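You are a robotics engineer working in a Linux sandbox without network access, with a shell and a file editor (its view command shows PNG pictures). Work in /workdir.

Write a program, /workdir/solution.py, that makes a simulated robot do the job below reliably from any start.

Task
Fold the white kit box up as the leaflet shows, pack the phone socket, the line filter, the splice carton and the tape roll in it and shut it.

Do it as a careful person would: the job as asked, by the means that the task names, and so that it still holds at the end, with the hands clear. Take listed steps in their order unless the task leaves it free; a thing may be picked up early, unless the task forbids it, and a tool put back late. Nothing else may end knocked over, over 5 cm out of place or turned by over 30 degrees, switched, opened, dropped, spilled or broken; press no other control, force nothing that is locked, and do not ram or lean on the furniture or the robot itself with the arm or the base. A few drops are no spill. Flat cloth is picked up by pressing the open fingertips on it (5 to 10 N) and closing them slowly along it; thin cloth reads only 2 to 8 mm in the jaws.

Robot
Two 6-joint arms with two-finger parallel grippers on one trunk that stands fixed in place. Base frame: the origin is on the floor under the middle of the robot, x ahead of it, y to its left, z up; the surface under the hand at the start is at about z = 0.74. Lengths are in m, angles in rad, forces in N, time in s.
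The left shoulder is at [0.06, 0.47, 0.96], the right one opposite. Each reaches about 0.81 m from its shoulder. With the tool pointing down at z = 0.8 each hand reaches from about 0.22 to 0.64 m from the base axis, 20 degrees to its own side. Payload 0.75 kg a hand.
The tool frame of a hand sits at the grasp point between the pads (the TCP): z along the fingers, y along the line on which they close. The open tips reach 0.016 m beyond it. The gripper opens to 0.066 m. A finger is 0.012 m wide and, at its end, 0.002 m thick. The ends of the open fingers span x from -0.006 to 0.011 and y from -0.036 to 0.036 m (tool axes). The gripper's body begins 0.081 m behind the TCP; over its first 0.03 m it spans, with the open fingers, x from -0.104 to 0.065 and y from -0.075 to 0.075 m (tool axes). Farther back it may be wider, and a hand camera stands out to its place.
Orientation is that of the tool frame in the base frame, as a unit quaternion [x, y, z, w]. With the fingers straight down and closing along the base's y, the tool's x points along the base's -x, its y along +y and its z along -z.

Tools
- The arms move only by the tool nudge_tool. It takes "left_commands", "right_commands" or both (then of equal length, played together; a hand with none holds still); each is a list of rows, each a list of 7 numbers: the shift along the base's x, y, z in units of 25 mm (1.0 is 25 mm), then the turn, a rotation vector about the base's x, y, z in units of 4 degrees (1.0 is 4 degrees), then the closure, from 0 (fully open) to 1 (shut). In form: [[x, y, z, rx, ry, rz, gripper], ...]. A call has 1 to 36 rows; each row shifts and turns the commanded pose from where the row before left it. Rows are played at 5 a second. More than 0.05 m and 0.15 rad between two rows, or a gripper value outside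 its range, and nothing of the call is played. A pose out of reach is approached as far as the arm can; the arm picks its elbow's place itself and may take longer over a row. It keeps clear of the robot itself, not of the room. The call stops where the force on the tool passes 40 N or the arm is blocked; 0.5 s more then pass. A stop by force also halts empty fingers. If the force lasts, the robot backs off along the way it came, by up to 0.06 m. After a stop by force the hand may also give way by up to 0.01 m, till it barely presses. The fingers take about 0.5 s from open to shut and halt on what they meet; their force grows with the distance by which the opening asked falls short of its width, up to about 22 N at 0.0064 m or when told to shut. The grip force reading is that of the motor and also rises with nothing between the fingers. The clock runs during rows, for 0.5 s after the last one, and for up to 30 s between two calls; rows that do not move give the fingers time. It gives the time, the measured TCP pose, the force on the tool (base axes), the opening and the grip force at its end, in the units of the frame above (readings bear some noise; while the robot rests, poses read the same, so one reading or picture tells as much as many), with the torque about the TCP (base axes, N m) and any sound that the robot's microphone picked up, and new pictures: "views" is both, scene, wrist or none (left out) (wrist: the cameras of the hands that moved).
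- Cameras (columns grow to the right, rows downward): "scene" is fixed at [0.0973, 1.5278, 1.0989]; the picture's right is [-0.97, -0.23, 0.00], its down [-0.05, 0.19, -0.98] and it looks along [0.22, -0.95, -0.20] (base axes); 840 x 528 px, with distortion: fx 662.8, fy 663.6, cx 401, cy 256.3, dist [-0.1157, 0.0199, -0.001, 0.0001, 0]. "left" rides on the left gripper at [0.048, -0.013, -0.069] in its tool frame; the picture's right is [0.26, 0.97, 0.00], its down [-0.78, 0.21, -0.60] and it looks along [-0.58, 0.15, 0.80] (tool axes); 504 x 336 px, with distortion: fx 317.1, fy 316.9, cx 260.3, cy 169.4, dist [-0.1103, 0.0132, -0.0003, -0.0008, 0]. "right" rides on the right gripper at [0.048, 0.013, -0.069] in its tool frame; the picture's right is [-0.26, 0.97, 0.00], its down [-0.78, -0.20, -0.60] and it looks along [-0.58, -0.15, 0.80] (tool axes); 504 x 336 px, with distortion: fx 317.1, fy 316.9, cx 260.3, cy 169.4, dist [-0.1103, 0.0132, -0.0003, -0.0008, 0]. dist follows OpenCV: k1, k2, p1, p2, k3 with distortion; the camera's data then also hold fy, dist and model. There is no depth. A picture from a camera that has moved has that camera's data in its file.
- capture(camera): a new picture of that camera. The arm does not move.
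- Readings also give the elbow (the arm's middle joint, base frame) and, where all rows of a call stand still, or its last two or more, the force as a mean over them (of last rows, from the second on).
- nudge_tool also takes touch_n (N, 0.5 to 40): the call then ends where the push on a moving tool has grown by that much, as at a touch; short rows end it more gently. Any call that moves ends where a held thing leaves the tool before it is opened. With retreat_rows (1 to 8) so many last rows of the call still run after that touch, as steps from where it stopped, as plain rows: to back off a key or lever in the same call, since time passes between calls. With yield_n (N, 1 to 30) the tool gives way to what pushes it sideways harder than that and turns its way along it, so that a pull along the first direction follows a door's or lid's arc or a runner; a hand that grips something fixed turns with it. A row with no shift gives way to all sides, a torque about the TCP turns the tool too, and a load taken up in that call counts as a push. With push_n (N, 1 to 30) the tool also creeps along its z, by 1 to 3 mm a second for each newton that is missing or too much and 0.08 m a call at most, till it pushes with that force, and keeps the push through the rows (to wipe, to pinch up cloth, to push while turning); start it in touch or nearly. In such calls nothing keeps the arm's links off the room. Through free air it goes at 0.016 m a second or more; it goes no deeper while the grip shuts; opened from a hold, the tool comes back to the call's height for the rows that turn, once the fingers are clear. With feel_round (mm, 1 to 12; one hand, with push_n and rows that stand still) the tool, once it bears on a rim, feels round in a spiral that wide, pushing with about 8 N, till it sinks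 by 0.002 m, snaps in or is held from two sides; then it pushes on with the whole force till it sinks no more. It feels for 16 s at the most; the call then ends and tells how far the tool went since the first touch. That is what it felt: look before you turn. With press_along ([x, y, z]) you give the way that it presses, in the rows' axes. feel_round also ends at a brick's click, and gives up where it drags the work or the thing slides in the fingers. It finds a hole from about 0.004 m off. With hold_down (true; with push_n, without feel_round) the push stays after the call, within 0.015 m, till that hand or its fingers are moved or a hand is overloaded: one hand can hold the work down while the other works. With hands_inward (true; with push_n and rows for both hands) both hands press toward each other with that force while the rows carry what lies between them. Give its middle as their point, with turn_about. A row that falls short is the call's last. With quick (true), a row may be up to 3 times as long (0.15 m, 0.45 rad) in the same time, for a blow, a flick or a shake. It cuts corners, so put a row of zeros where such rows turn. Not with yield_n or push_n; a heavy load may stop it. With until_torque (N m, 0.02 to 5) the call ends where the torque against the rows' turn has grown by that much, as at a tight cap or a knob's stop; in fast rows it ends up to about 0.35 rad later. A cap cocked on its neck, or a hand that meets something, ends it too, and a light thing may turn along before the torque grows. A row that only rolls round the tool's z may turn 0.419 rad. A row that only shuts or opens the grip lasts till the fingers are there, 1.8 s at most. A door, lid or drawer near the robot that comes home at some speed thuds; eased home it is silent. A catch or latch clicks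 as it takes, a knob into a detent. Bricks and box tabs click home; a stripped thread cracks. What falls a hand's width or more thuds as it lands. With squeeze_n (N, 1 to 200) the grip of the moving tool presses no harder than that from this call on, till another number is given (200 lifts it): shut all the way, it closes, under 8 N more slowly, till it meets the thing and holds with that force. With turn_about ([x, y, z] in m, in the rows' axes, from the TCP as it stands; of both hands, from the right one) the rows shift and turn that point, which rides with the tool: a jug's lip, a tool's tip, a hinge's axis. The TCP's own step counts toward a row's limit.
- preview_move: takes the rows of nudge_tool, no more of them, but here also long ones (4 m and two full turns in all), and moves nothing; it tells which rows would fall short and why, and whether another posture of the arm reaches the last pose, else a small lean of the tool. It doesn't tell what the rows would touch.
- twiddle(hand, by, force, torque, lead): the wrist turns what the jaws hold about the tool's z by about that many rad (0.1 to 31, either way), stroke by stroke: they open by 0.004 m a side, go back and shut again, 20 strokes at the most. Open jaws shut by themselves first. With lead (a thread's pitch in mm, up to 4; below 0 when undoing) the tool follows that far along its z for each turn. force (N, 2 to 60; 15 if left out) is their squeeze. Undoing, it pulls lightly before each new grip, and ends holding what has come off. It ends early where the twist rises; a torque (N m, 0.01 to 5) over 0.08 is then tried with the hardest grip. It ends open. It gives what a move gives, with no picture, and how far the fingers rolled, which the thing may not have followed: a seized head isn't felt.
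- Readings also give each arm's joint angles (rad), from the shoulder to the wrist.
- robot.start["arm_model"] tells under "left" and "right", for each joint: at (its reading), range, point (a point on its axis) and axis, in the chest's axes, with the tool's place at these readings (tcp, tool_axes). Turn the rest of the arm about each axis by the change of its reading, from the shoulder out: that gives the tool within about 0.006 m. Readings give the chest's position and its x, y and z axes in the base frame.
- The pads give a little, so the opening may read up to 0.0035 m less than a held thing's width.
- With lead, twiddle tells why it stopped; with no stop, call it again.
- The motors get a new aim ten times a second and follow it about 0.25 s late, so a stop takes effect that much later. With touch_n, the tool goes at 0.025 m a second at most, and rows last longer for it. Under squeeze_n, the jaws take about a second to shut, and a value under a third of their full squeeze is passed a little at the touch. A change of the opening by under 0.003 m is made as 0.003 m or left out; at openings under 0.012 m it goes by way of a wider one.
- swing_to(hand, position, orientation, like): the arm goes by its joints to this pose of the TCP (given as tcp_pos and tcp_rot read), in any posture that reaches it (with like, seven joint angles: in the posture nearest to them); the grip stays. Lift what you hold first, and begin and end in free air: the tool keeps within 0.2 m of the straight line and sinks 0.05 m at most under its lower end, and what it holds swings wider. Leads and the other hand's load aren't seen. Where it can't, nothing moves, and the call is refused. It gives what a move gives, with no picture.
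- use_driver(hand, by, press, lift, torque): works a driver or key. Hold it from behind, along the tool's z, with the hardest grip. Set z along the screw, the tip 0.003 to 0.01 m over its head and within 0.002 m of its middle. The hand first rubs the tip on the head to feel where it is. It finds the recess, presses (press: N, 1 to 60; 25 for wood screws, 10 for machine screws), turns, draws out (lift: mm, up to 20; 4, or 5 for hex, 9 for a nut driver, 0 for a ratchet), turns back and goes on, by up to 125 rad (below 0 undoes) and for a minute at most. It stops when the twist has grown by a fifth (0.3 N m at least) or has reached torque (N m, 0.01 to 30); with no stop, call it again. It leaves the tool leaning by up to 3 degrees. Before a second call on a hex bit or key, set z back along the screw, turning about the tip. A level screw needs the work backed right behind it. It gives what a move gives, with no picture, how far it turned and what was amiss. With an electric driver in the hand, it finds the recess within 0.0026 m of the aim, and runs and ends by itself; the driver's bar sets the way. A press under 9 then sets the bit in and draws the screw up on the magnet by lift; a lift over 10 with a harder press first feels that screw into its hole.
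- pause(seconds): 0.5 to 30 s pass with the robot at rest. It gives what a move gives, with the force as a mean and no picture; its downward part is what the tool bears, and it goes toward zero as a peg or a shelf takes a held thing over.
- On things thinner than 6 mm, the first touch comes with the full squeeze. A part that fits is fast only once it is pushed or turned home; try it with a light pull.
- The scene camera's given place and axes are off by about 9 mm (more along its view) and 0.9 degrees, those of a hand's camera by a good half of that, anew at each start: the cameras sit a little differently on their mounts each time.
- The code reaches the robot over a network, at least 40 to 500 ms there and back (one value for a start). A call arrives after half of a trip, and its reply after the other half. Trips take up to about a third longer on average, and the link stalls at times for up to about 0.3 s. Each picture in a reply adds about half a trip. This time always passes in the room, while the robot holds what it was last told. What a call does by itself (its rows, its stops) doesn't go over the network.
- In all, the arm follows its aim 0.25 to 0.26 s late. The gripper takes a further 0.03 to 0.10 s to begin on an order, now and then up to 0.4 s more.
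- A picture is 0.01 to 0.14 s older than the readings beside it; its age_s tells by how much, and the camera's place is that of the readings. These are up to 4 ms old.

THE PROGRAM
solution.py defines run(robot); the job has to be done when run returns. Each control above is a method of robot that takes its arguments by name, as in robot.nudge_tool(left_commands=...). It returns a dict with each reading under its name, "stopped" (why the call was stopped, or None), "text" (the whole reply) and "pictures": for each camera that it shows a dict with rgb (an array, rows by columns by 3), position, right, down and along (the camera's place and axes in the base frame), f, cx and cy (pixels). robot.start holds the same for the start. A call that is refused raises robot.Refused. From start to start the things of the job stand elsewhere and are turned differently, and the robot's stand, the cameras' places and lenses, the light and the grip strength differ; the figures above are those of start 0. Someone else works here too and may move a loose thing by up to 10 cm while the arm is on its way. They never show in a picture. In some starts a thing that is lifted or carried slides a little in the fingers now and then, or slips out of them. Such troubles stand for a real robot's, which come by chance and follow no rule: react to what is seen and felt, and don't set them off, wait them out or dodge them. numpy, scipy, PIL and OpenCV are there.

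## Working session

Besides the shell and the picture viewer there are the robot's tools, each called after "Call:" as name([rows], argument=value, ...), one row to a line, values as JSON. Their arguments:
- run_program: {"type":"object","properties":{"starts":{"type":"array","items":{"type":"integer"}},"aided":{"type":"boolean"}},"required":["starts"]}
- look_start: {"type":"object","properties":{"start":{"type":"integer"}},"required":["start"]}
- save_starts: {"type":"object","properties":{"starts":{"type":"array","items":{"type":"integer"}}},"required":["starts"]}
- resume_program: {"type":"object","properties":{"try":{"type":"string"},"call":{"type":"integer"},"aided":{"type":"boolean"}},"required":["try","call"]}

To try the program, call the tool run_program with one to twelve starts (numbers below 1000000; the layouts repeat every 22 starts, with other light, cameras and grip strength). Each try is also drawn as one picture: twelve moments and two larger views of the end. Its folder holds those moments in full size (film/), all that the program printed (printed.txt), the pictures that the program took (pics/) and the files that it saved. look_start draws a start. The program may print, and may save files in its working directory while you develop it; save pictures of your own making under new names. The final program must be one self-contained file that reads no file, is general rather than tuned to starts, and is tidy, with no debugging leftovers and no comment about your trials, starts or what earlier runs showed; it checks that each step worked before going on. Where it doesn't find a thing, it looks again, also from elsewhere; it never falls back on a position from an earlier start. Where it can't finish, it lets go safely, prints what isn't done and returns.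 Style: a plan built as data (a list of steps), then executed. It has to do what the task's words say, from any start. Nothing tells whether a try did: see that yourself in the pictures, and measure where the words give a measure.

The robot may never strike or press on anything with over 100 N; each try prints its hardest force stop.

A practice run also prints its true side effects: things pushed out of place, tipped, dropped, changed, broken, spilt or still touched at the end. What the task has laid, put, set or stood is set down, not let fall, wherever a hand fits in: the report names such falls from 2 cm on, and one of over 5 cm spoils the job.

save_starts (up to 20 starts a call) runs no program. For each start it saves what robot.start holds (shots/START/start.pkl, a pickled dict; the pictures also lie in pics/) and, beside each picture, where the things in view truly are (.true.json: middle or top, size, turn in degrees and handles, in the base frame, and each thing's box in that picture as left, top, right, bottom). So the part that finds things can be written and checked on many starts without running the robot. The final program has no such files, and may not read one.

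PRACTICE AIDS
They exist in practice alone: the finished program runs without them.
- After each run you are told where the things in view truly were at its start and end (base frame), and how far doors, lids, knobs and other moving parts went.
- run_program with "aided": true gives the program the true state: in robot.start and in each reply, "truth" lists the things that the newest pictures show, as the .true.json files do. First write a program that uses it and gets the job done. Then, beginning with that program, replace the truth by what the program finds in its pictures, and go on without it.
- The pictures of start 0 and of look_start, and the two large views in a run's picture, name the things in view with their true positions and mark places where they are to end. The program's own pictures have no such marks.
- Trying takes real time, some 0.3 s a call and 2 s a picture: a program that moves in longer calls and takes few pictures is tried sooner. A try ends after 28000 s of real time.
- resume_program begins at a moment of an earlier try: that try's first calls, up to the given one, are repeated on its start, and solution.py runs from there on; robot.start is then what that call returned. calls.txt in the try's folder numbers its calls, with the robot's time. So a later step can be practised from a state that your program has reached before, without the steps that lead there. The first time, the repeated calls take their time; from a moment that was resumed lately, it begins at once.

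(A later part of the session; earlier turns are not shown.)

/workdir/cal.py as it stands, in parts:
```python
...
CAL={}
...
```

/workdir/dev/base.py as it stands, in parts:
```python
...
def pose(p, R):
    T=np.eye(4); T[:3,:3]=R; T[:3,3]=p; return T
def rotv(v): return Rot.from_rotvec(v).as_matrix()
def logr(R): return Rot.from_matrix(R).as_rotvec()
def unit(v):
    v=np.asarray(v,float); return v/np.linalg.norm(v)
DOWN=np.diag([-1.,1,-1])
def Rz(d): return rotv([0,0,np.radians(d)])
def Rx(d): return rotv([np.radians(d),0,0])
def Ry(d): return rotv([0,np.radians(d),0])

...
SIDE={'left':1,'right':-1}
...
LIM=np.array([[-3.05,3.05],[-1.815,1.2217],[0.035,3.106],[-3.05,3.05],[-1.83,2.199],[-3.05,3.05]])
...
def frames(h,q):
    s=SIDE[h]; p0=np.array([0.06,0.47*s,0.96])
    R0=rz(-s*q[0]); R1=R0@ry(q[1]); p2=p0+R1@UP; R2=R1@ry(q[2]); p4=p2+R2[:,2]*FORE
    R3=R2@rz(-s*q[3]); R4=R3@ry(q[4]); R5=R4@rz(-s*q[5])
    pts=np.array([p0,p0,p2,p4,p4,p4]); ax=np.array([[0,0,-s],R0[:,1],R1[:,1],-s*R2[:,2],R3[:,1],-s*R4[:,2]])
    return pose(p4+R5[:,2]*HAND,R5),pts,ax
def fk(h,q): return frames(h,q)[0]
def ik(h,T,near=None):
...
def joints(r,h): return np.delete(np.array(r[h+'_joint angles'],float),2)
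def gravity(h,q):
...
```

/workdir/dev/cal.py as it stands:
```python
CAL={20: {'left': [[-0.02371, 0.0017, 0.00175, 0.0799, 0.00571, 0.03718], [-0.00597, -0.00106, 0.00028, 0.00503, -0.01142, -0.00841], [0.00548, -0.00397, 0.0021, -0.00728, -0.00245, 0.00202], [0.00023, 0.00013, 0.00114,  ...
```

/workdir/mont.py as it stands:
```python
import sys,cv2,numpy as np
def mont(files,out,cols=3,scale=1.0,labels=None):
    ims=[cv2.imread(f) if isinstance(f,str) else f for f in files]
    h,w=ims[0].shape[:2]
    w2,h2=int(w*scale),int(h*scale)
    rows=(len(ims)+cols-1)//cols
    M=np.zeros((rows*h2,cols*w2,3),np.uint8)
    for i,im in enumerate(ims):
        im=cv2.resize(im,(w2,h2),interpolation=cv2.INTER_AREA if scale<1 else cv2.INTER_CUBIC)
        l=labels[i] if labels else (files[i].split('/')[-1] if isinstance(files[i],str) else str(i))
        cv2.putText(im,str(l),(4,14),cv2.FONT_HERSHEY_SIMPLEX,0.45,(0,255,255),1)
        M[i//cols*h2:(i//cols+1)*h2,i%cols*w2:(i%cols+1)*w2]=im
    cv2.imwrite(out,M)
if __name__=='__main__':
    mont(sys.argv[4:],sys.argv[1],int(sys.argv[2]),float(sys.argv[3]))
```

```bash
cd /workdir; cat > dev/bot.py <<'E'
def dT(x): return pose(x[:3],rotv(x[3:6]))
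inv=np.linalg.inv
SAG=np.array([0,2.45,3.9,8,8,0])*1e-3
FRIC=np.array([3.5,13,9.5,2.5,2.5,4.5])*1e-3
COMP=np.array([3,3.8,4.4,13,27,50])*1e-3
TIP=np.array([3.2,0,15.3])
TAB=0.74
OUT=open('out.txt','w')
def say(*a): print(*a,file=OUT,flush=True)
def r1(v,n=1): return np.round(np.asarray(v,float),n).tolist()
class Unreach(Exception): pass
class Arm:
    def __init__(s,h,r,cal):
        s.h=h; s.setcal(cal); s.read(r); s.des=s.q.copy(); s.dir=np.zeros(6); s.bias=np.zeros(6); s.cmd=fk(h,s.q-s.lag(s.q)); s.w=r[h+'_opening']*1000; s.force=np.zeros(3)
    def setcal(s,P):
        P=np.array(P); s.off=P[0]; s.eye=dT(P[1]); s.base=dT(P[2]); s.tool=dT(P[3])
    def read(s,r):
        h=s.h; M=pose(r[h+'_tcp_pos'],Rot.from_quat(r[h+'_tcp_rot']).as_matrix()); j=joints(r,h); q=ik(h,M,j)
        s.q=q if q is not None and np.abs(q-j).max()<0.01 else j; s.open=r[h+'_opening']*1000; s.F=np.array(r[h+'_force'])
    def true(s,q=None): return s.base@fk(s.h,(s.q if q is None else q)+s.off)@s.tool
    def solve(s,T,near):
        q=ik(s.h,inv(s.base)@T@inv(s.tool),near+s.off)
        if q is None: raise Unreach(f'{s.h} too far {r1(T[:3,3]*1000)}')
        q=q-s.off
        if (q<LIM[:,0]+.03).any() or (q>LIM[:,1]-.03).any() or q[2]<0.3: raise Unreach(f'{s.h} limit {r1(T[:3,3]*1000)} {r1(q,2)}')
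        return q
    def lag(s,q): return SAG*gravity(s.h,q)-FRIC*s.dir
    def row(s,q,w,F):
        s.dir=np.clip(s.dir+(q-s.des)/0.003,-1,1); s.des=q; s.w=w; s.force=F
        T,pts,ax=frames(s.h,q); tau=np.cross(ax,T[:3,3]+T[:3,2]*0.015-pts)@F
        C=fk(s.h,q-s.lag(q)+s.bias+COMP*tau); A=s.cmd; s.cmd=C
        return list((C[:3,3]-A[:3,3])/0.025)+list(np.degrees(logr(C[:3,:3]@A[:3,:3].T))/4)+[float(np.clip(1-w/66,0,1))]
class Rig:
    def __init__(s,robot,cal):
        s.r=robot; s.last=robot.start; s.a={h:Arm(h,s.last,cal[h]) for h in SIDE}; s.B=np.eye(4)
    def note(s,r):
        s.last=r
        for a in s.a.values(): a.read(r)
        return r
    def swing(s,h,T,near=None):
        a=s.a[h]; q=a.solve(T,a.q if near is None else near); C=fk(h,q)
        s.note(s.r.swing_to(hand=h,position=list(C[:3,3]),orientation=list(Rot.from_matrix(C[:3,:3]).as_quat()),like=list(np.insert(q,2,0))))
        a.cmd=C; a.des=a.q.copy(); a.dir[:]=0; a.bias[:]=0
    def P(s,p,R,at=TIP):
        "pose with tool point at (mm, tool) on p (mm, box frame, z from table), R in box axes"
        return s.B@pose((np.asarray(p,float)-R@at)/1000,R)
    def where(s,h,at=TIP):
        T=inv(s.B)@s.a[h].true(); return T[:3,3]*1000+T[:3,:3]@at
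    def path(s,h,way,step=20,turn=0.1):
        "way: list of (T, opening or None, force or None, rows or None)"
        a=s.a[h]; q=a.des; w=a.w; F=a.force; out=[]
        for item in way:
            T,w1,F1,n=(list(item)+[None]*3)[:4] if isinstance(item,tuple) else (item,None,None,None)
            A=a.true(q); T=A if T is None else T; w1=w if w1 is None else w1; F1=F if F1 is None else s.B[:3,:3]@np.asarray(F1,float)
            v=logr(T[:3,:3]@A[:3,:3].T); pa=A[:3,3]+A[:3,:3]@TIP/1000; pb=T[:3,3]+T[:3,:3]@TIP/1000
            n=n or int(max(1,np.ceil(np.linalg.norm(pb-pa)*1000/step),np.ceil(np.linalg.norm(v)/turn)))
            for k in range(1,n+1):
                t=k/n; R=rotv(v*t)@A[:3,:3]; q=a.solve(pose(pa+(pb-pa)*t-R@TIP/1000,R),q); out.append((q,w+(w1-w)*t,F+(F1-F)*t))
            w,F=w1,F1
        return out
    def jpath(s,h,T,w=None,step=0.07,near=None):
        a=s.a[h]; q=a.solve(T,a.des if near is None else near); d=q-a.des; n=int(np.abs(d*[1,1,1,.7,.7,.6]).max()/step)+1; w=a.w if w is None else w
        while True:
            Ts=[fk(h,a.des+d*k/n) for k in range(n+1)]
            if max(np.linalg.norm(logr(A[:3,:3]@B[:3,:3].T)) for A,B in zip(Ts,Ts[1:]))<0.115 and max(np.linalg.norm(A[:3,3]-B[:3,3]) for A,B in zip(Ts,Ts[1:]))<0.03: break
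            n+=1
        return [(a.des+d*k/n,a.w+(w-a.w)*k/n,np.zeros(3)) for k in range(1,n+1)]
    def play(s,paths,**kw):
        n=max(len(p) for p in paths.values()); paths={h:p+[p[-1]]*(n-len(p)) for h,p in paths.items()}
        for i in range(0,n,36):
            a={h+'_commands':[s.a[h].row(*x) for x in p[i:i+36]] for h,p in paths.items()}; k=dict(kw)
            if i+36<n: k.pop('views',None)
            s.note(s.r.nudge_tool(**a,**k))
            x=[l for l in s.last['text'].split('\n') if not l.startswith(('left_','right_','time','chest','left joints','right joints'))]
            if x: say('   !',x)
            if s.last['stopped'] or 'out of reach' in s.last['text']: raise Unreach(str(x))
        return s.last
    def go(s,h,*way,step=20,turn=0.1,**kw): return s.play({h:s.path(h,way,step,turn)},**kw)
    def both(s,left,right,step=20,turn=0.1,**kw): return s.play({'left':s.path('left',left,step,turn),'right':s.path('right',right,step,turn)},**kw)
    def jgo(s,h,T,w=None,near=None,**kw): return s.play({h:s.jpath(h,T,w,near=near)},**kw)
    def settle(s,h,tol=0.8,tries=3):
        a=s.a[h]
        for _ in range(tries):
            goal=a.des.copy(); A=a.true(); G=a.true(goal)
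            if np.linalg.norm((A-G)@np.r_[TIP/1000,1])*1000<tol: break
            e=goal-a.q; big=np.abs(e)>0.0012; same=big&(np.sign(e)*a.dir>0.9)
            a.bias+=np.where(same,e*0.9,0); a.dir=np.where(big,np.sign(e),a.dir)
            s.play({h:[(goal,a.w,a.force)]*2})
    def truth(s):
        return {t['name'].replace('white kit box ','').replace('white kit box','box'):t for t in s.last.get('truth',[])}
    def rebox(s):
        th=s.truth(); b=th['box']; yaw=b['yaw']
        for n in('front wall','back wall'):
            if n in th and n!='x':
                d=np.array(th[n]['pivot'])-b['centre']; y=np.degrees(np.arctan2(d[1],d[0]))+(90 if n=='front wall' else -90); yaw=yaw+np.clip((y-yaw+180)%360-180,-.5,.5)*0.5
        s.B=pose([*b['centre'][:2],TAB],Rz(yaw))
    def show(s,tag='',*hs):
        th=s.truth(); AB={'left side':'LS','right side':'RS','left front ear':'LFE','right front ear':'RFE','left back ear':'LBE','right back ear':'RBE','front wall':'FW','wall top':'WT','inner wall':'IW','back wall':'BW','lid':'LID','left lid wing':'LW','right lid wing':'RW','lid flap':'FL'}
        t=f"{tag} t{s.last['time_s']:.0f}"
        for h in hs:
            a=s.a[h]; E=s.B[:3,:3].T@((a.true()-a.true(a.des))@np.r_[TIP/1000,1])[:3]*1000
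            t+=f" {h[0]}{r1(s.where(h))} e{r1(E)} w{a.open:.1f} F{np.round(s.B[:3,:3].T@a.F).astype(int).tolist()} g{s.last[h+'_gripper_force']}"
        if 'box' in th:
            d=inv(s.B)@np.r_[th['box']['centre'],1]*1000; t+=f" | box {d[0]:.0f},{d[1]:.0f},{d[2]:.0f} yaw{th['box']['yaw']-np.degrees(logr(s.B[:3,:3])[2]):.0f} tilt{th['box']['tilt']}"
        t+=' '+' '.join(f"{v}{th[k]['now']:.0f}" for k,v in AB.items() if k in th and abs(th[k]['now'])>0.9)
        say(t)
    def pic(s,*cams):
        for c in cams: s.note(s.r.capture(camera=c)) if False else s.r.capture(camera=c)
def orient(z,y):
    z=unit(z); y=np.asarray(y,float); y=unit(y-z*(y@z)); return np.array([np.cross(y,z),y,z]).T
E
cat > dev/e3.py <<'E'
def main(robot):
    g=Rig(robot,CAL[14]); g.rebox(); h='left'
    g.swing('right',g.P([60,-150,120],Rx(35)@Rz(90)@DOWN))
    R0=Rz(-90)@DOWN     # tool y along box +x
    say(R0.round(1))
    g.swing(h,g.P([116,30,80],R0))
    def inner(w): return TIP+[0,-w/2,0]
    g.go(h,g.P([82,30,10],Ry(2)@R0,inner(66))); g.show('above',h); g.settle(h); g.show('settled',h)
    g.go(h,(g.P([82,30,1],Ry(2)@R0,inner(66)),66,None,4),(None,None,[0,0,-4],2),views='wrist'); g.show('down',h); g.pic('right')
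    for w in(63,60):
        g.go(h,(g.P([82,30,1],Ry(2)@R0,inner(w)),w,None,2),squeeze_n=4); g.show(f'w{w}',h)
    for th in(5,10,20,30,40,50):
        e=np.array([91+52*np.cos(np.radians(th)),0.8+52*np.sin(np.radians(th))])-[82,1]
        w=np.linalg.norm(e)-3; ph=np.degrees(np.arctan2(e[1],e[0]))
        g.go(h,(g.P([82,30,1],Ry(2-ph)@R0,inner(w+3)),w,None,3)); g.show(f'th{th} w{w:.0f}',h)
        if th in(10,30,50): g.pic('right')
    for w,ph in((50,42),(42,35),(34,25),(25,15),(15,5),(9,0)):
        g.go(h,(g.P([82,30,1],Ry(2-ph)@R0,inner(w)),w,None,3)); g.show(f'w{w} ph{ph}',h)
        if w in(42,25,9): g.pic('right')
    g.go(h,(g.P([82,30,3],R0,inner(66)),66,[0,0,0],4)); g.show('open',h)
    g.go(h,g.P([82,30,80],R0,inner(66))); g.show('up',h); g.pic('right')
    for i in range(3): g.note(robot.pause(seconds=3)); g.show('wait')
E
cat > b.sh <<'E'
cat dev/base.py dev/bot.py dev/cal.py "$@" > solution.py; python3 -m py_compile solution.py
E
cat > last.sh <<'E'
# usage: last.sh [cam] [cols] [scale] : print out.txt of newest run, montage of its pictures
d=$(ls -dt runs/* | head -1); echo $d; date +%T; cat $d/out.txt; tail -5 $d/printed.txt
python3 - <<P
from mont import *
import glob
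f=sorted(x for x in glob.glob('$d/pics/*${1}.png') if '/000_' not in x)
if f: mont([cv2.resize(cv2.imread(x),(504,336)) for x in f],'v/a.png',${2:-4},${3:-0.8},[x.split('/')[-1] for x in f])
P
E
sh b.sh dev/e3.py
```

```text
(no output)
```

Call:
run_program(starts=[14], aided=true)

```text
start 14: the program ran to its end; ended at 42 s after 34 calls; force stops 0; side effects: none; picture: runs/006_start14/film.png
truly, at the start (base frame, m): white kit box middle [0.421, 0.092, 0.741], turned 6.0 degrees; phone socket middle [0.322, -0.235, 0.752], turned -99.0 degrees; white kit box inside top [0.421, 0.093, 0.742], turned 6.0 degrees; line filter middle [0.441, -0.206, 0.751], turned -88.0 degrees; splice carton middle [0.549, -0.219, 0.752], turned -80.0 degrees; tape roll middle [0.652, -0.23, 0.749], turned -173.0 degrees; white kit box inner wall middle [0.44, -0.084, 0.741], turned to -0.0 degrees (shut 90.0, open 0.0); white kit box left side middle [0.304, 0.079, 0.741], turned to 0.0 degrees (shut 90.0, open 0.0); white kit box wall top middle [0.437, -0.057, 0.741], turned to -0.0 degrees (shut 90.0, open 0.0); white kit box left front ear middle [0.318, -0.041, 0.741], turned to -0.0 degrees (shut 90.0, open 0.0); white kit box front wall middle [0.434, -0.028, 0.741], turned to -0.0 degrees (shut 90.0, open 0.0); white kit box left back ear middle [0.292, 0.199, 0.741], turned to 0.0 degrees (shut 90.0, open 0.0); white kit box back wall middle [0.408, 0.212, 0.741], turned to -0.0 degrees (shut 90.0, open 0.0); white kit box right front ear middle [0.55, -0.017, 0.741], turned to -0.0 degrees (shut 90.0, open 0.0); white kit box left lid wing middle [0.287, 0.32, 0.741], turned to 0.0 degrees (shut 90.0, open 0.0); white kit box right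 side middle [0.537, 0.104, 0.741], turned to 0.0 degrees (shut 90.0, open 0.0)
truly, at the end (base frame, m): white kit box middle [0.443, 0.092, 0.741], turned 8.0 degrees; phone socket middle [0.322, -0.235, 0.752], turned -99.0 degrees; white kit box inside top [0.442, 0.093, 0.742], turned 8.0 degrees; line filter middle [0.441, -0.206, 0.751], turned -88.0 degrees; splice carton middle [0.549, -0.219, 0.752], turned -80.0 degrees; tape roll middle [0.652, -0.23, 0.749], turned -173.0 degrees; white kit box right side middle [0.559, 0.107, 0.741], turned to 0.0 degrees (shut 90.0, open 0.0); white kit box wall top middle [0.462, -0.056, 0.741], turned to 0.0 degrees (shut 90.0, open 0.0); white kit box inner wall middle [0.466, -0.084, 0.741], turned to 0.0 degrees (shut 90.0, open 0.0); white kit box front wall middle [0.458, -0.028, 0.741], turned to 0.0 degrees (shut 90.0, open 0.0); white kit box right back ear middle [0.543, 0.226, 0.741], turned to 0.1 degrees (shut 90.0, open 0.0); white kit box right front ear middle [0.574, -0.013, 0.741], turned to 0.2 degrees (shut 90.0, open 0.0); white kit box back wall middle [0.427, 0.211, 0.741], turned to -0.0 degrees (shut 90.0, open 0.0); white kit box left front ear middle [0.343, -0.044, 0.741], turned to -0.0 degrees (shut 90.0, open 0.0); white kit box right lid wing middle [0.518, 0.345, 0.741], turned to 0.0 degrees (shut 90.0, open 0.0); white kit box left side middle [0.326, 0.076, 0.741], turned to 0.0 degrees (shut 90.0, open 0.0)
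truly, parts that move: white kit box inner wall turns from 90 (shut) to 0 (open) degrees: -0 at the start, -0 to -0 on the way, 0 at the end; white kit box left side turns from 90 (shut) to 0 (open) degrees: 0 at the start, 0 to 0 on the way, 0 at the end; white kit box wall top turns from 90 (shut) to 0 (open) degrees: -0 at the start, -0 to -0 on the way, 0 at the end; white kit box left front ear turns from 90 (shut) to 0 (open) degrees: -0 at the start, -0 to -0 on the way, -0 at the end; white kit box front wall turns from 90 (shut) to 0 (open) degrees: -0 at the start, -0 to 0.1 on the way, 0 at the end; white kit box left back ear turns from 90 (shut) to 0 (open) degrees: 0 at the start, 0 to 0 on the way, 0 at the end; white kit box back wall turns from 90 (shut) to 0 (open) degrees: -0 at the start, -0 to -0 on the way, -0 at the end; white kit box right front ear turns from 90 (shut) to 0 (open) degrees: -0 at the start, -0 to 0.2 on the way, 0.2 at the end
```

```bash
cd /workdir; sh last.sh
```

```text
runs/006_start14
07:30:46
[[-0.  1.  0.]
 [ 1.  0.  0.]
 [ 0.  0. -1.]]
above t6 l[117.0, 28.5, 11.4] e[2.0, -1.5, 2.5] w66.0 F[-15, 13, 2] g0.1 | box 0,0,1 yaw-0 tilt0 
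settled t9 l[115.4, 30.0, 9.6] e[0.4, 0.0, 0.8] w66.0 F[-15, 13, 2] g0.0 | box 0,0,1 yaw-0 tilt0 
down t10 l[117.4, 28.7, -0.6] e[2.4, -1.3, -0.4] w66.0 F[2, -2, 3] g0.1 | box 0,0,1 yaw-0 tilt0 
w63 t12 l[114.0, 30.6, -1.0] e[0.5, 0.6, -0.9] w63.3 F[15, -14, -2] g1.0 | box -1,0,1 yaw-0 tilt0 
w60 t14 l[112.7, 31.8, -1.1] e[0.7, 1.8, -1.0] w60.1 F[14, -12, -2] g0.0 | box -1,1,1 yaw-0 tilt0 
th5 w58 t15 l[111.6, 32.0, 0.8] e[-0.9, 2.0, -1.3] w57.1 F[12, -11, 0] g1.0 | box -2,1,1 yaw-0 tilt0 
th10 w58 t16 l[111.7, 32.0, 3.3] e[-0.5, 2.0, -1.1] w57.0 F[12, -11, 0] g0.0 | box -2,1,1 yaw-0 tilt0 
th20 w57 t17 l[110.4, 32.3, 7.8] e[-0.8, 2.3, -1.0] w56.8 F[9, -9, -1] g0.0 | box -2,1,1 yaw-0 tilt0 
th30 w57 t18 l[108.5, 32.5, 12.4] e[-0.9, 2.5, -0.5] w56.8 F[8, -9, -2] g0.1 | box -2,1,1 yaw-0 tilt0 
th40 w56 t20 l[106.4, 32.3, 16.5] e[-0.6, 2.3, -0.3] w56.8 F[6, -8, -1] g0.0 | box -2,1,1 yaw-0 tilt0 
th50 w55 t21 l[103.2, 32.0, 19.3] e[-0.7, 2.0, -0.8] w53.6 F[4, -6, -1] g0.0 | box -2,1,1 yaw-0 tilt0 
w50 ph42 t22 l[101.1, 32.6, 17.7] e[-0.1, 2.6, 0.6] w49.8 F[1, 0, 2] g0.1 | box -3,2,1 yaw-0 tilt0 
w42 ph35 t24 l[98.9, 31.4, 12.5] e[-0.7, 1.4, 0.1] w40.7 F[-8, 9, 8] g0.2 | box -3,2,1 yaw-0 tilt0 
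w34 ph25 t25 l[98.3, 32.0, 7.9] e[0.7, 2.0, 0.2] w34.7 F[-7, 8, 5] g0.0 | box -3,2,1 yaw-0 tilt0 
w25 ph15 t26 l[95.3, 32.9, 3.6] e[1.2, 2.9, -0.2] w25.0 F[-7, 8, 4] g0.0 | box -3,3,1 yaw-0 tilt0 
w15 ph5 t27 l[91.3, 32.8, 1.0] e[1.8, 2.8, -0.4] w15.4 F[-8, 9, 4] g0.0 | box -3,3,1 yaw-0 tilt0 
w9 ph0 t29 l[88.6, 32.5, 0.4] e[2.1, 2.5, -0.4] w8.7 F[-11, 11, 6] g0.1 | box -2,2,1 yaw-0 tilt0 
open t30 l[115.6, 30.2, 5.6] e[0.6, 0.2, 2.6] w65.6 F[-14, 12, 2] g0.1 | box 22,-2,1 yaw2 tilt0 
up t31 l[114.6, 32.0, 79.1] e[-0.4, 2.0, -0.9] w65.6 F[0, 0, -5] g0.1 | box 22,-2,1 yaw2 tilt0 
wait t35 | box 22,-2,1 yaw2 tilt0 
wait t39 | box 22,-2,1 yaw2 tilt0 
wait t42 | box 22,-2,1 yaw2 tilt0 
```

View /workdir/v/a.png

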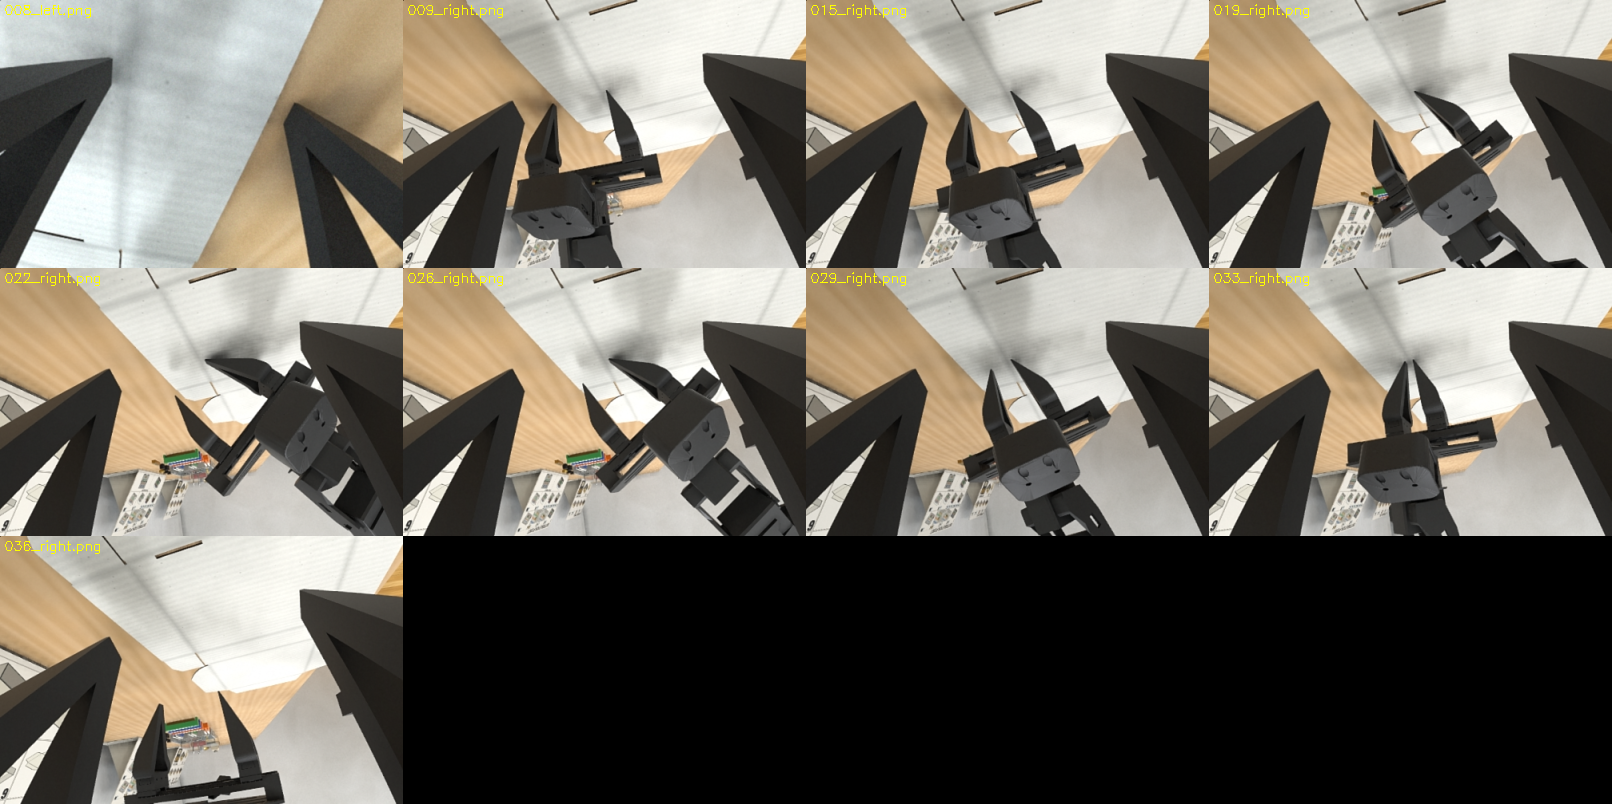

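```bash
cd /workdir && ls . dev runs v && cat dev/base.py && cat dev/bot.py
```

```text
.:
__pycache__
an1.py
an10.py
an11.py
an2.py
an3.py
an4.py
an5.py
an6.py
an7.py
an8.py
an9.py
b.sh
cal.py
dev
fit1.pkl
fit_005_start14.pkl
fit_005_start20.pkl
geo.py
last.sh
mont.py
pics
runs
shots
solution.py
start0
v
vis0.py
vis1.py

dev:
base.py
bot.py
cal.py
e1.py
e2.py
e3.py

runs:
003_start4
004_start14
005_start14
005_start20
006_start14

v:
a.png
b.png
c.png
import pickle, time
import numpy as np
from scipy.spatial.transform import Rotation as Rot

def pose(p, R):
    T=np.eye(4); T[:3,:3]=R; T[:3,3]=p; return T
def rotv(v): return Rot.from_rotvec(v).as_matrix()
def logr(R): return Rot.from_matrix(R).as_rotvec()
def unit(v):
    v=np.asarray(v,float); return v/np.linalg.norm(v)
DOWN=np.diag([-1.,1,-1])
def Rz(d): return rotv([0,0,np.radians(d)])
def Rx(d): return rotv([np.radians(d),0,0])
def Ry(d): return rotv([0,np.radians(d),0])

class Log:
    def __init__(s,robot):
        s.r=robot; s.log=[('start',{},robot.start)]; s.start=robot.start; s.Refused=robot.Refused
    def __getattr__(s,n):
        f=getattr(s.r,n)
        def g(**k):
            t=time.time(); r=f(**k); r['wall']=time.time()-t; s.log.append((n,k,r)); return r
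        return g
    def save(s): pickle.dump(s.log,open('log.pkl','wb'))

class Bot:
    def __init__(s,robot):
        s.r=robot; s.last=robot.start
        s.cmd={h:s.meas(h) for h in('left','right')}
        s.grip={h:1-s.last[h+'_opening']/0.066 for h in('left','right')}
    def meas(s,h): return pose(s.last[h+'_tcp_pos'],Rot.from_quat(s.last[h+'_tcp_rot']).as_matrix())
    def rows(s,h,path):
        rows=[]; T=s.cmd[h]
        for U,g in path:
            rows.append(list((U[:3,3]-T[:3,3])/0.025)+list(np.degrees(logr(U[:3,:3]@T[:3,:3].T))/4)+[float(np.clip(g,0,1))]); T=U
        return rows
    def line(s,A,B,g0,g1,n):
        w=logr(B[:3,:3]@A[:3,:3].T)
        return [(pose(A[:3,3]+(B[:3,3]-A[:3,3])*k/n,rotv(w*k/n)@A[:3,:3]),g0+(g1-g0)*k/n) for k in range(1,n+1)]
    def play(s,paths,**kw):
        n=max(len(p) for p in paths.values())
        paths={h:p+[p[-1]]*(n-len(p)) for h,p in paths.items()}
        for i in range(0,n,36):
            a={h+'_commands':s.rows(h,p[i:i+36]) for h,p in paths.items()}
            k=dict(kw)
            if i+36<n: k.pop('views',None)
            s.last=s.r.nudge_tool(**a,**k)
            for h,p in paths.items(): s.cmd[h],s.grip[h]=p[i:i+36][-1]
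            if s.last['stopped']:
                print('STOPPED',s.last['stopped'])
                for h in paths: s.cmd[h]=s.meas(h)
                break
        return s.last
    def go(s,h,T,g=None,step=0.03,n=None,**kw):
        g=s.grip[h] if g is None else g
        A=s.cmd[h]
        n=n or int(max(1,np.ceil(np.linalg.norm(T[:3,3]-A[:3,3])/step),np.ceil(np.linalg.norm(logr(T[:3,:3]@A[:3,:3].T))/0.12)))
        return s.play({h:s.line(A,T,s.grip[h],g,n)},**kw)
    def show(s,h,tag=''):
        M=s.meas(h); C=s.cmd[h]
        print(tag,h,'t',s.last['time_s'],'pos',np.round(M[:3,3]*1000,1),'m-c',np.round((M[:3,3]-C[:3,3])*1000,1),'rot',np.round(np.degrees(logr(M[:3,:3]@C[:3,:3].T)),1),'F',s.last[h+'_force'],'op',s.last[h+'_opening'])
    def angles(s,r=None):
        r=r or s.last
        t=r.get('truth') or []
        if isinstance(t,dict): t=t['things']
        return {x['name'][14:]:x['now'] for x in t if 'now' in x}

def run(robot):
    L=Log(robot)
    try: main(L)
    finally: L.save()

SIDE={'left':1,'right':-1}
UP=np.array([0.05955,0,0.3]); FORE=0.3; HAND=0.2
LIM=np.array([[-3.05,3.05],[-1.815,1.2217],[0.035,3.106],[-3.05,3.05],[-1.83,2.199],[-3.05,3.05]])
def ry(a): c,s=np.cos(a),np.sin(a); return np.array([[c,0,s],[0,1,0],[-s,0,c]])
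def rz(a): c,s=np.cos(a),np.sin(a); return np.array([[c,-s,0],[s,c,0],[0,0,1]])
def frames(h,q):
    s=SIDE[h]; p0=np.array([0.06,0.47*s,0.96])
    R0=rz(-s*q[0]); R1=R0@ry(q[1]); p2=p0+R1@UP; R2=R1@ry(q[2]); p4=p2+R2[:,2]*FORE
    R3=R2@rz(-s*q[3]); R4=R3@ry(q[4]); R5=R4@rz(-s*q[5])
    pts=np.array([p0,p0,p2,p4,p4,p4]); ax=np.array([[0,0,-s],R0[:,1],R1[:,1],-s*R2[:,2],R3[:,1],-s*R4[:,2]])
    return pose(p4+R5[:,2]*HAND,R5),pts,ax
def fk(h,q): return frames(h,q)[0]
def ik(h,T,near=None):
    s=SIDE[h]; w=T[:3,3]-T[:3,2]*HAND-np.array([0.06,0.47*s,0.96])
    q0=-s*np.arctan2(w[1],w[0]); r=np.hypot(w[0],w[1]); d=np.linalg.norm(w); L=np.linalg.norm(UP); b=np.arctan2(UP[0],UP[2])
    c=(d*d-L*L-FORE*FORE)/(2*L*FORE)
    if abs(c)>1: return None
    e=np.arccos(c); q1=np.arctan2(r,w[2])-np.arctan2(FORE*np.sin(e),L+FORE*np.cos(e))-b; q2=e+b
    M=(rz(-s*q0)@ry(q1+q2)).T@T[:3,:3]
    q4=np.arccos(np.clip(M[2,2],-1,1)); a=np.arctan2(M[1,2],M[0,2]); g=np.arctan2(M[2,1],-M[2,0])
    c=[np.array([q0,q1,q2,-s*a,q4,-s*g]),np.array([q0,q1,q2,-s*(a+np.pi),-q4,-s*(g+np.pi)])]
    if near is None:
        return c[0]
    for q in c:
        for j in(3,5): q[j]+=2*np.pi*np.round((near[j]-q[j])/(2*np.pi))
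    return min(c,key=lambda q:np.abs(q-near).sum())
def joints(r,h): return np.delete(np.array(r[h+'_joint angles'],float),2)
def gravity(h,q):
    # torque-like lever arms (m) of the link masses about each joint
    T,pts,ax=frames(h,q)
    c=[(pts[1]+pts[2])/2*1,pts[2]*0.5+pts[3]*0.5,pts[3]+T[:3,:3]@[0.01,0,0.09]]
    m=[0.9,0.7,0.9]; first=[1,2,5]
    t=np.zeros(6)
    for ci,mi,f in zip(c,m,first):
        for j in range(f+1): t[j]+=np.cross(ci-pts[j],[0,0,-9.81*mi])@ax[j]
    return t
def dT(x): return pose(x[:3],rotv(x[3:6]))
inv=np.linalg.inv
SAG=np.array([0,2.45,3.9,8,8,0])*1e-3
FRIC=np.array([3.5,13,9.5,2.5,2.5,4.5])*1e-3
COMP=np.array([3,3.8,4.4,13,27,50])*1e-3
TIP=np.array([3.2,0,15.3])
TAB=0.74
OUT=open('out.txt','w')
def say(*a): print(*a,file=OUT,flush=True)
def r1(v,n=1): return np.round(np.asarray(v,float),n).tolist()
class Unreach(Exception): pass
class Arm:
    def __init__(s,h,r,cal):
        s.h=h; s.setcal(cal); s.read(r); s.des=s.q.copy(); s.dir=np.zeros(6); s.bias=np.zeros(6); s.cmd=fk(h,s.q-s.lag(s.q)); s.w=r[h+'_opening']*1000; s.force=np.zeros(3)
    def setcal(s,P):
        P=np.array(P); s.off=P[0]; s.eye=dT(P[1]); s.base=dT(P[2]); s.tool=dT(P[3])
    def read(s,r):
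        h=s.h; M=pose(r[h+'_tcp_pos'],Rot.from_quat(r[h+'_tcp_rot']).as_matrix()); j=joints(r,h); q=ik(h,M,j)
        s.q=q if q is not None and np.abs(q-j).max()<0.01 else j; s.open=r[h+'_opening']*1000; s.F=np.array(r[h+'_force'])
    def true(s,q=None): return s.base@fk(s.h,(s.q if q is None else q)+s.off)@s.tool
    def solve(s,T,near):
        q=ik(s.h,inv(s.base)@T@inv(s.tool),near+s.off)
        if q is None: raise Unreach(f'{s.h} too far {r1(T[:3,3]*1000)}')
        q=q-s.off
        if (q<LIM[:,0]+.03).any() or (q>LIM[:,1]-.03).any() or q[2]<0.3: raise Unreach(f'{s.h} limit {r1(T[:3,3]*1000)} {r1(q,2)}')
        return q
    def lag(s,q): return SAG*gravity(s.h,q)-FRIC*s.dir
    def row(s,q,w,F):
        s.dir=np.clip(s.dir+(q-s.des)/0.003,-1,1); s.des=q; s.w=w; s.force=F
        T,pts,ax=frames(s.h,q); tau=np.cross(ax,T[:3,3]+T[:3,2]*0.015-pts)@F
        C=fk(s.h,q-s.lag(q)+s.bias+COMP*tau); A=s.cmd; s.cmd=C
        return list((C[:3,3]-A[:3,3])/0.025)+list(np.degrees(logr(C[:3,:3]@A[:3,:3].T))/4)+[float(np.clip(1-w/66,0,1))]
class Rig:
    def __init__(s,robot,cal):
        s.r=robot; s.last=robot.start; s.a={h:Arm(h,s.last,cal[h]) for h in SIDE}; s.B=np.eye(4)
    def note(s,r):
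        s.last=r
        for a in s.a.values(): a.read(r)
        return r
    def swing(s,h,T,near=None):
        a=s.a[h]; q=a.solve(T,a.q if near is None else near); C=fk(h,q)
        s.note(s.r.swing_to(hand=h,position=list(C[:3,3]),orientation=list(Rot.from_matrix(C[:3,:3]).as_quat()),like=list(np.insert(q,2,0))))
        a.cmd=C; a.des=a.q.copy(); a.dir[:]=0; a.bias[:]=0
    def P(s,p,R,at=TIP):
        "pose with tool point at (mm, tool) on p (mm, box frame, z from table), R in box axes"
        return s.B@pose((np.asarray(p,float)-R@at)/1000,R)
    def where(s,h,at=TIP):
        T=inv(s.B)@s.a[h].true(); return T[:3,3]*1000+T[:3,:3]@at
    def path(s,h,way,step=20,turn=0.1):
        "way: list of (T, opening or None, force or None, rows or None)"
        a=s.a[h]; q=a.des; w=a.w; F=a.force; out=[]
        for item in way:
            T,w1,F1,n=(list(item)+[None]*3)[:4] if isinstance(item,tuple) else (item,None,None,None)
            A=a.true(q); T=A if T is None else T; w1=w if w1 is None else w1; F1=F if F1 is None else s.B[:3,:3]@np.asarray(F1,float)
            v=logr(T[:3,:3]@A[:3,:3].T); pa=A[:3,3]+A[:3,:3]@TIP/1000; pb=T[:3,3]+T[:3,:3]@TIP/1000
            n=n or int(max(1,np.ceil(np.linalg.norm(pb-pa)*1000/step),np.ceil(np.linalg.norm(v)/turn)))
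            for k in range(1,n+1):
                t=k/n; R=rotv(v*t)@A[:3,:3]; q=a.solve(pose(pa+(pb-pa)*t-R@TIP/1000,R),q); out.append((q,w+(w1-w)*t,F+(F1-F)*t))
            w,F=w1,F1
        return out
    def jpath(s,h,T,w=None,step=0.07,near=None):
        a=s.a[h]; q=a.solve(T,a.des if near is None else near); d=q-a.des; n=int(np.abs(d*[1,1,1,.7,.7,.6]).max()/step)+1; w=a.w if w is None else w
        while True:
            Ts=[fk(h,a.des+d*k/n) for k in range(n+1)]
            if max(np.linalg.norm(logr(A[:3,:3]@B[:3,:3].T)) for A,B in zip(Ts,Ts[1:]))<0.115 and max(np.linalg.norm(A[:3,3]-B[:3,3]) for A,B in zip(Ts,Ts[1:]))<0.03: break
            n+=1
        return [(a.des+d*k/n,a.w+(w-a.w)*k/n,np.zeros(3)) for k in range(1,n+1)]
    def play(s,paths,**kw):
        n=max(len(p) for p in paths.values()); paths={h:p+[p[-1]]*(n-len(p)) for h,p in paths.items()}
        for i in range(0,n,36):
            a={h+'_commands':[s.a[h].row(*x) for x in p[i:i+36]] for h,p in paths.items()}; k=dict(kw)
            if i+36<n: k.pop('views',None)
            s.note(s.r.nudge_tool(**a,**k))
            x=[l for l in s.last['text'].split('\n') if not l.startswith(('left_','right_','time','chest','left joints','right joints'))]
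            if x: say('   !',x)
            if s.last['stopped'] or 'out of reach' in s.last['text']: raise Unreach(str(x))
        return s.last
    def go(s,h,*way,step=20,turn=0.1,**kw): return s.play({h:s.path(h,way,step,turn)},**kw)
    def both(s,left,right,step=20,turn=0.1,**kw): return s.play({'left':s.path('left',left,step,turn),'right':s.path('right',right,step,turn)},**kw)
    def jgo(s,h,T,w=None,near=None,**kw): return s.play({h:s.jpath(h,T,w,near=near)},**kw)
    def settle(s,h,tol=0.8,tries=3):
        a=s.a[h]
        for _ in range(tries):
            goal=a.des.copy(); A=a.true(); G=a.true(goal)
            if np.linalg.norm((A-G)@np.r_[TIP/1000,1])*1000<tol: break
            e=goal-a.q; big=np.abs(e)>0.0012; same=big&(np.sign(e)*a.dir>0.9)
            a.bias+=np.where(same,e*0.9,0); a.dir=np.where(big,np.sign(e),a.dir)
            s.play({h:[(goal,a.w,a.force)]*2})
    def truth(s):
        return {t['name'].replace('white kit box ','').replace('white kit box','box'):t for t in s.last.get('truth',[])}
    def rebox(s):
        th=s.truth(); b=th['box']; yaw=b['yaw']
        for n in('front wall','back wall'):
            if n in th and n!='x':
                d=np.array(th[n]['pivot'])-b['centre']; y=np.degrees(np.arctan2(d[1],d[0]))+(90 if n=='front wall' else -90); yaw=yaw+np.clip((y-yaw+180)%360-180,-.5,.5)*0.5
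        s.B=pose([*b['centre'][:2],TAB],Rz(yaw))
    def show(s,tag='',*hs):
        th=s.truth(); AB={'left side':'LS','right side':'RS','left front ear':'LFE','right front ear':'RFE','left back ear':'LBE','right back ear':'RBE','front wall':'FW','wall top':'WT','inner wall':'IW','back wall':'BW','lid':'LID','left lid wing':'LW','right lid wing':'RW','lid flap':'FL'}
        t=f"{tag} t{s.last['time_s']:.0f}"
        for h in hs:
            a=s.a[h]; E=s.B[:3,:3].T@((a.true()-a.true(a.des))@np.r_[TIP/1000,1])[:3]*1000
            t+=f" {h[0]}{r1(s.where(h))} e{r1(E)} w{a.open:.1f} F{np.round(s.B[:3,:3].T@a.F).astype(int).tolist()} g{s.last[h+'_gripper_force']}"
        if 'box' in th:
            d=inv(s.B)@np.r_[th['box']['centre'],1]*1000; t+=f" | box {d[0]:.0f},{d[1]:.0f},{d[2]:.0f} yaw{th['box']['yaw']-np.degrees(logr(s.B[:3,:3])[2]):.0f} tilt{th['box']['tilt']}"
        t+=' '+' '.join(f"{v}{th[k]['now']:.0f}" for k,v in AB.items() if k in th and abs(th[k]['now'])>0.9)
        say(t)
    def pic(s,*cams):
        for c in cams: s.note(s.r.capture(camera=c)) if False else s.r.capture(camera=c)
def orient(z,y):
    z=unit(z); y=np.asarray(y,float); y=unit(y-z*(y@z)); return np.array([np.cross(y,z),y,z]).T
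```

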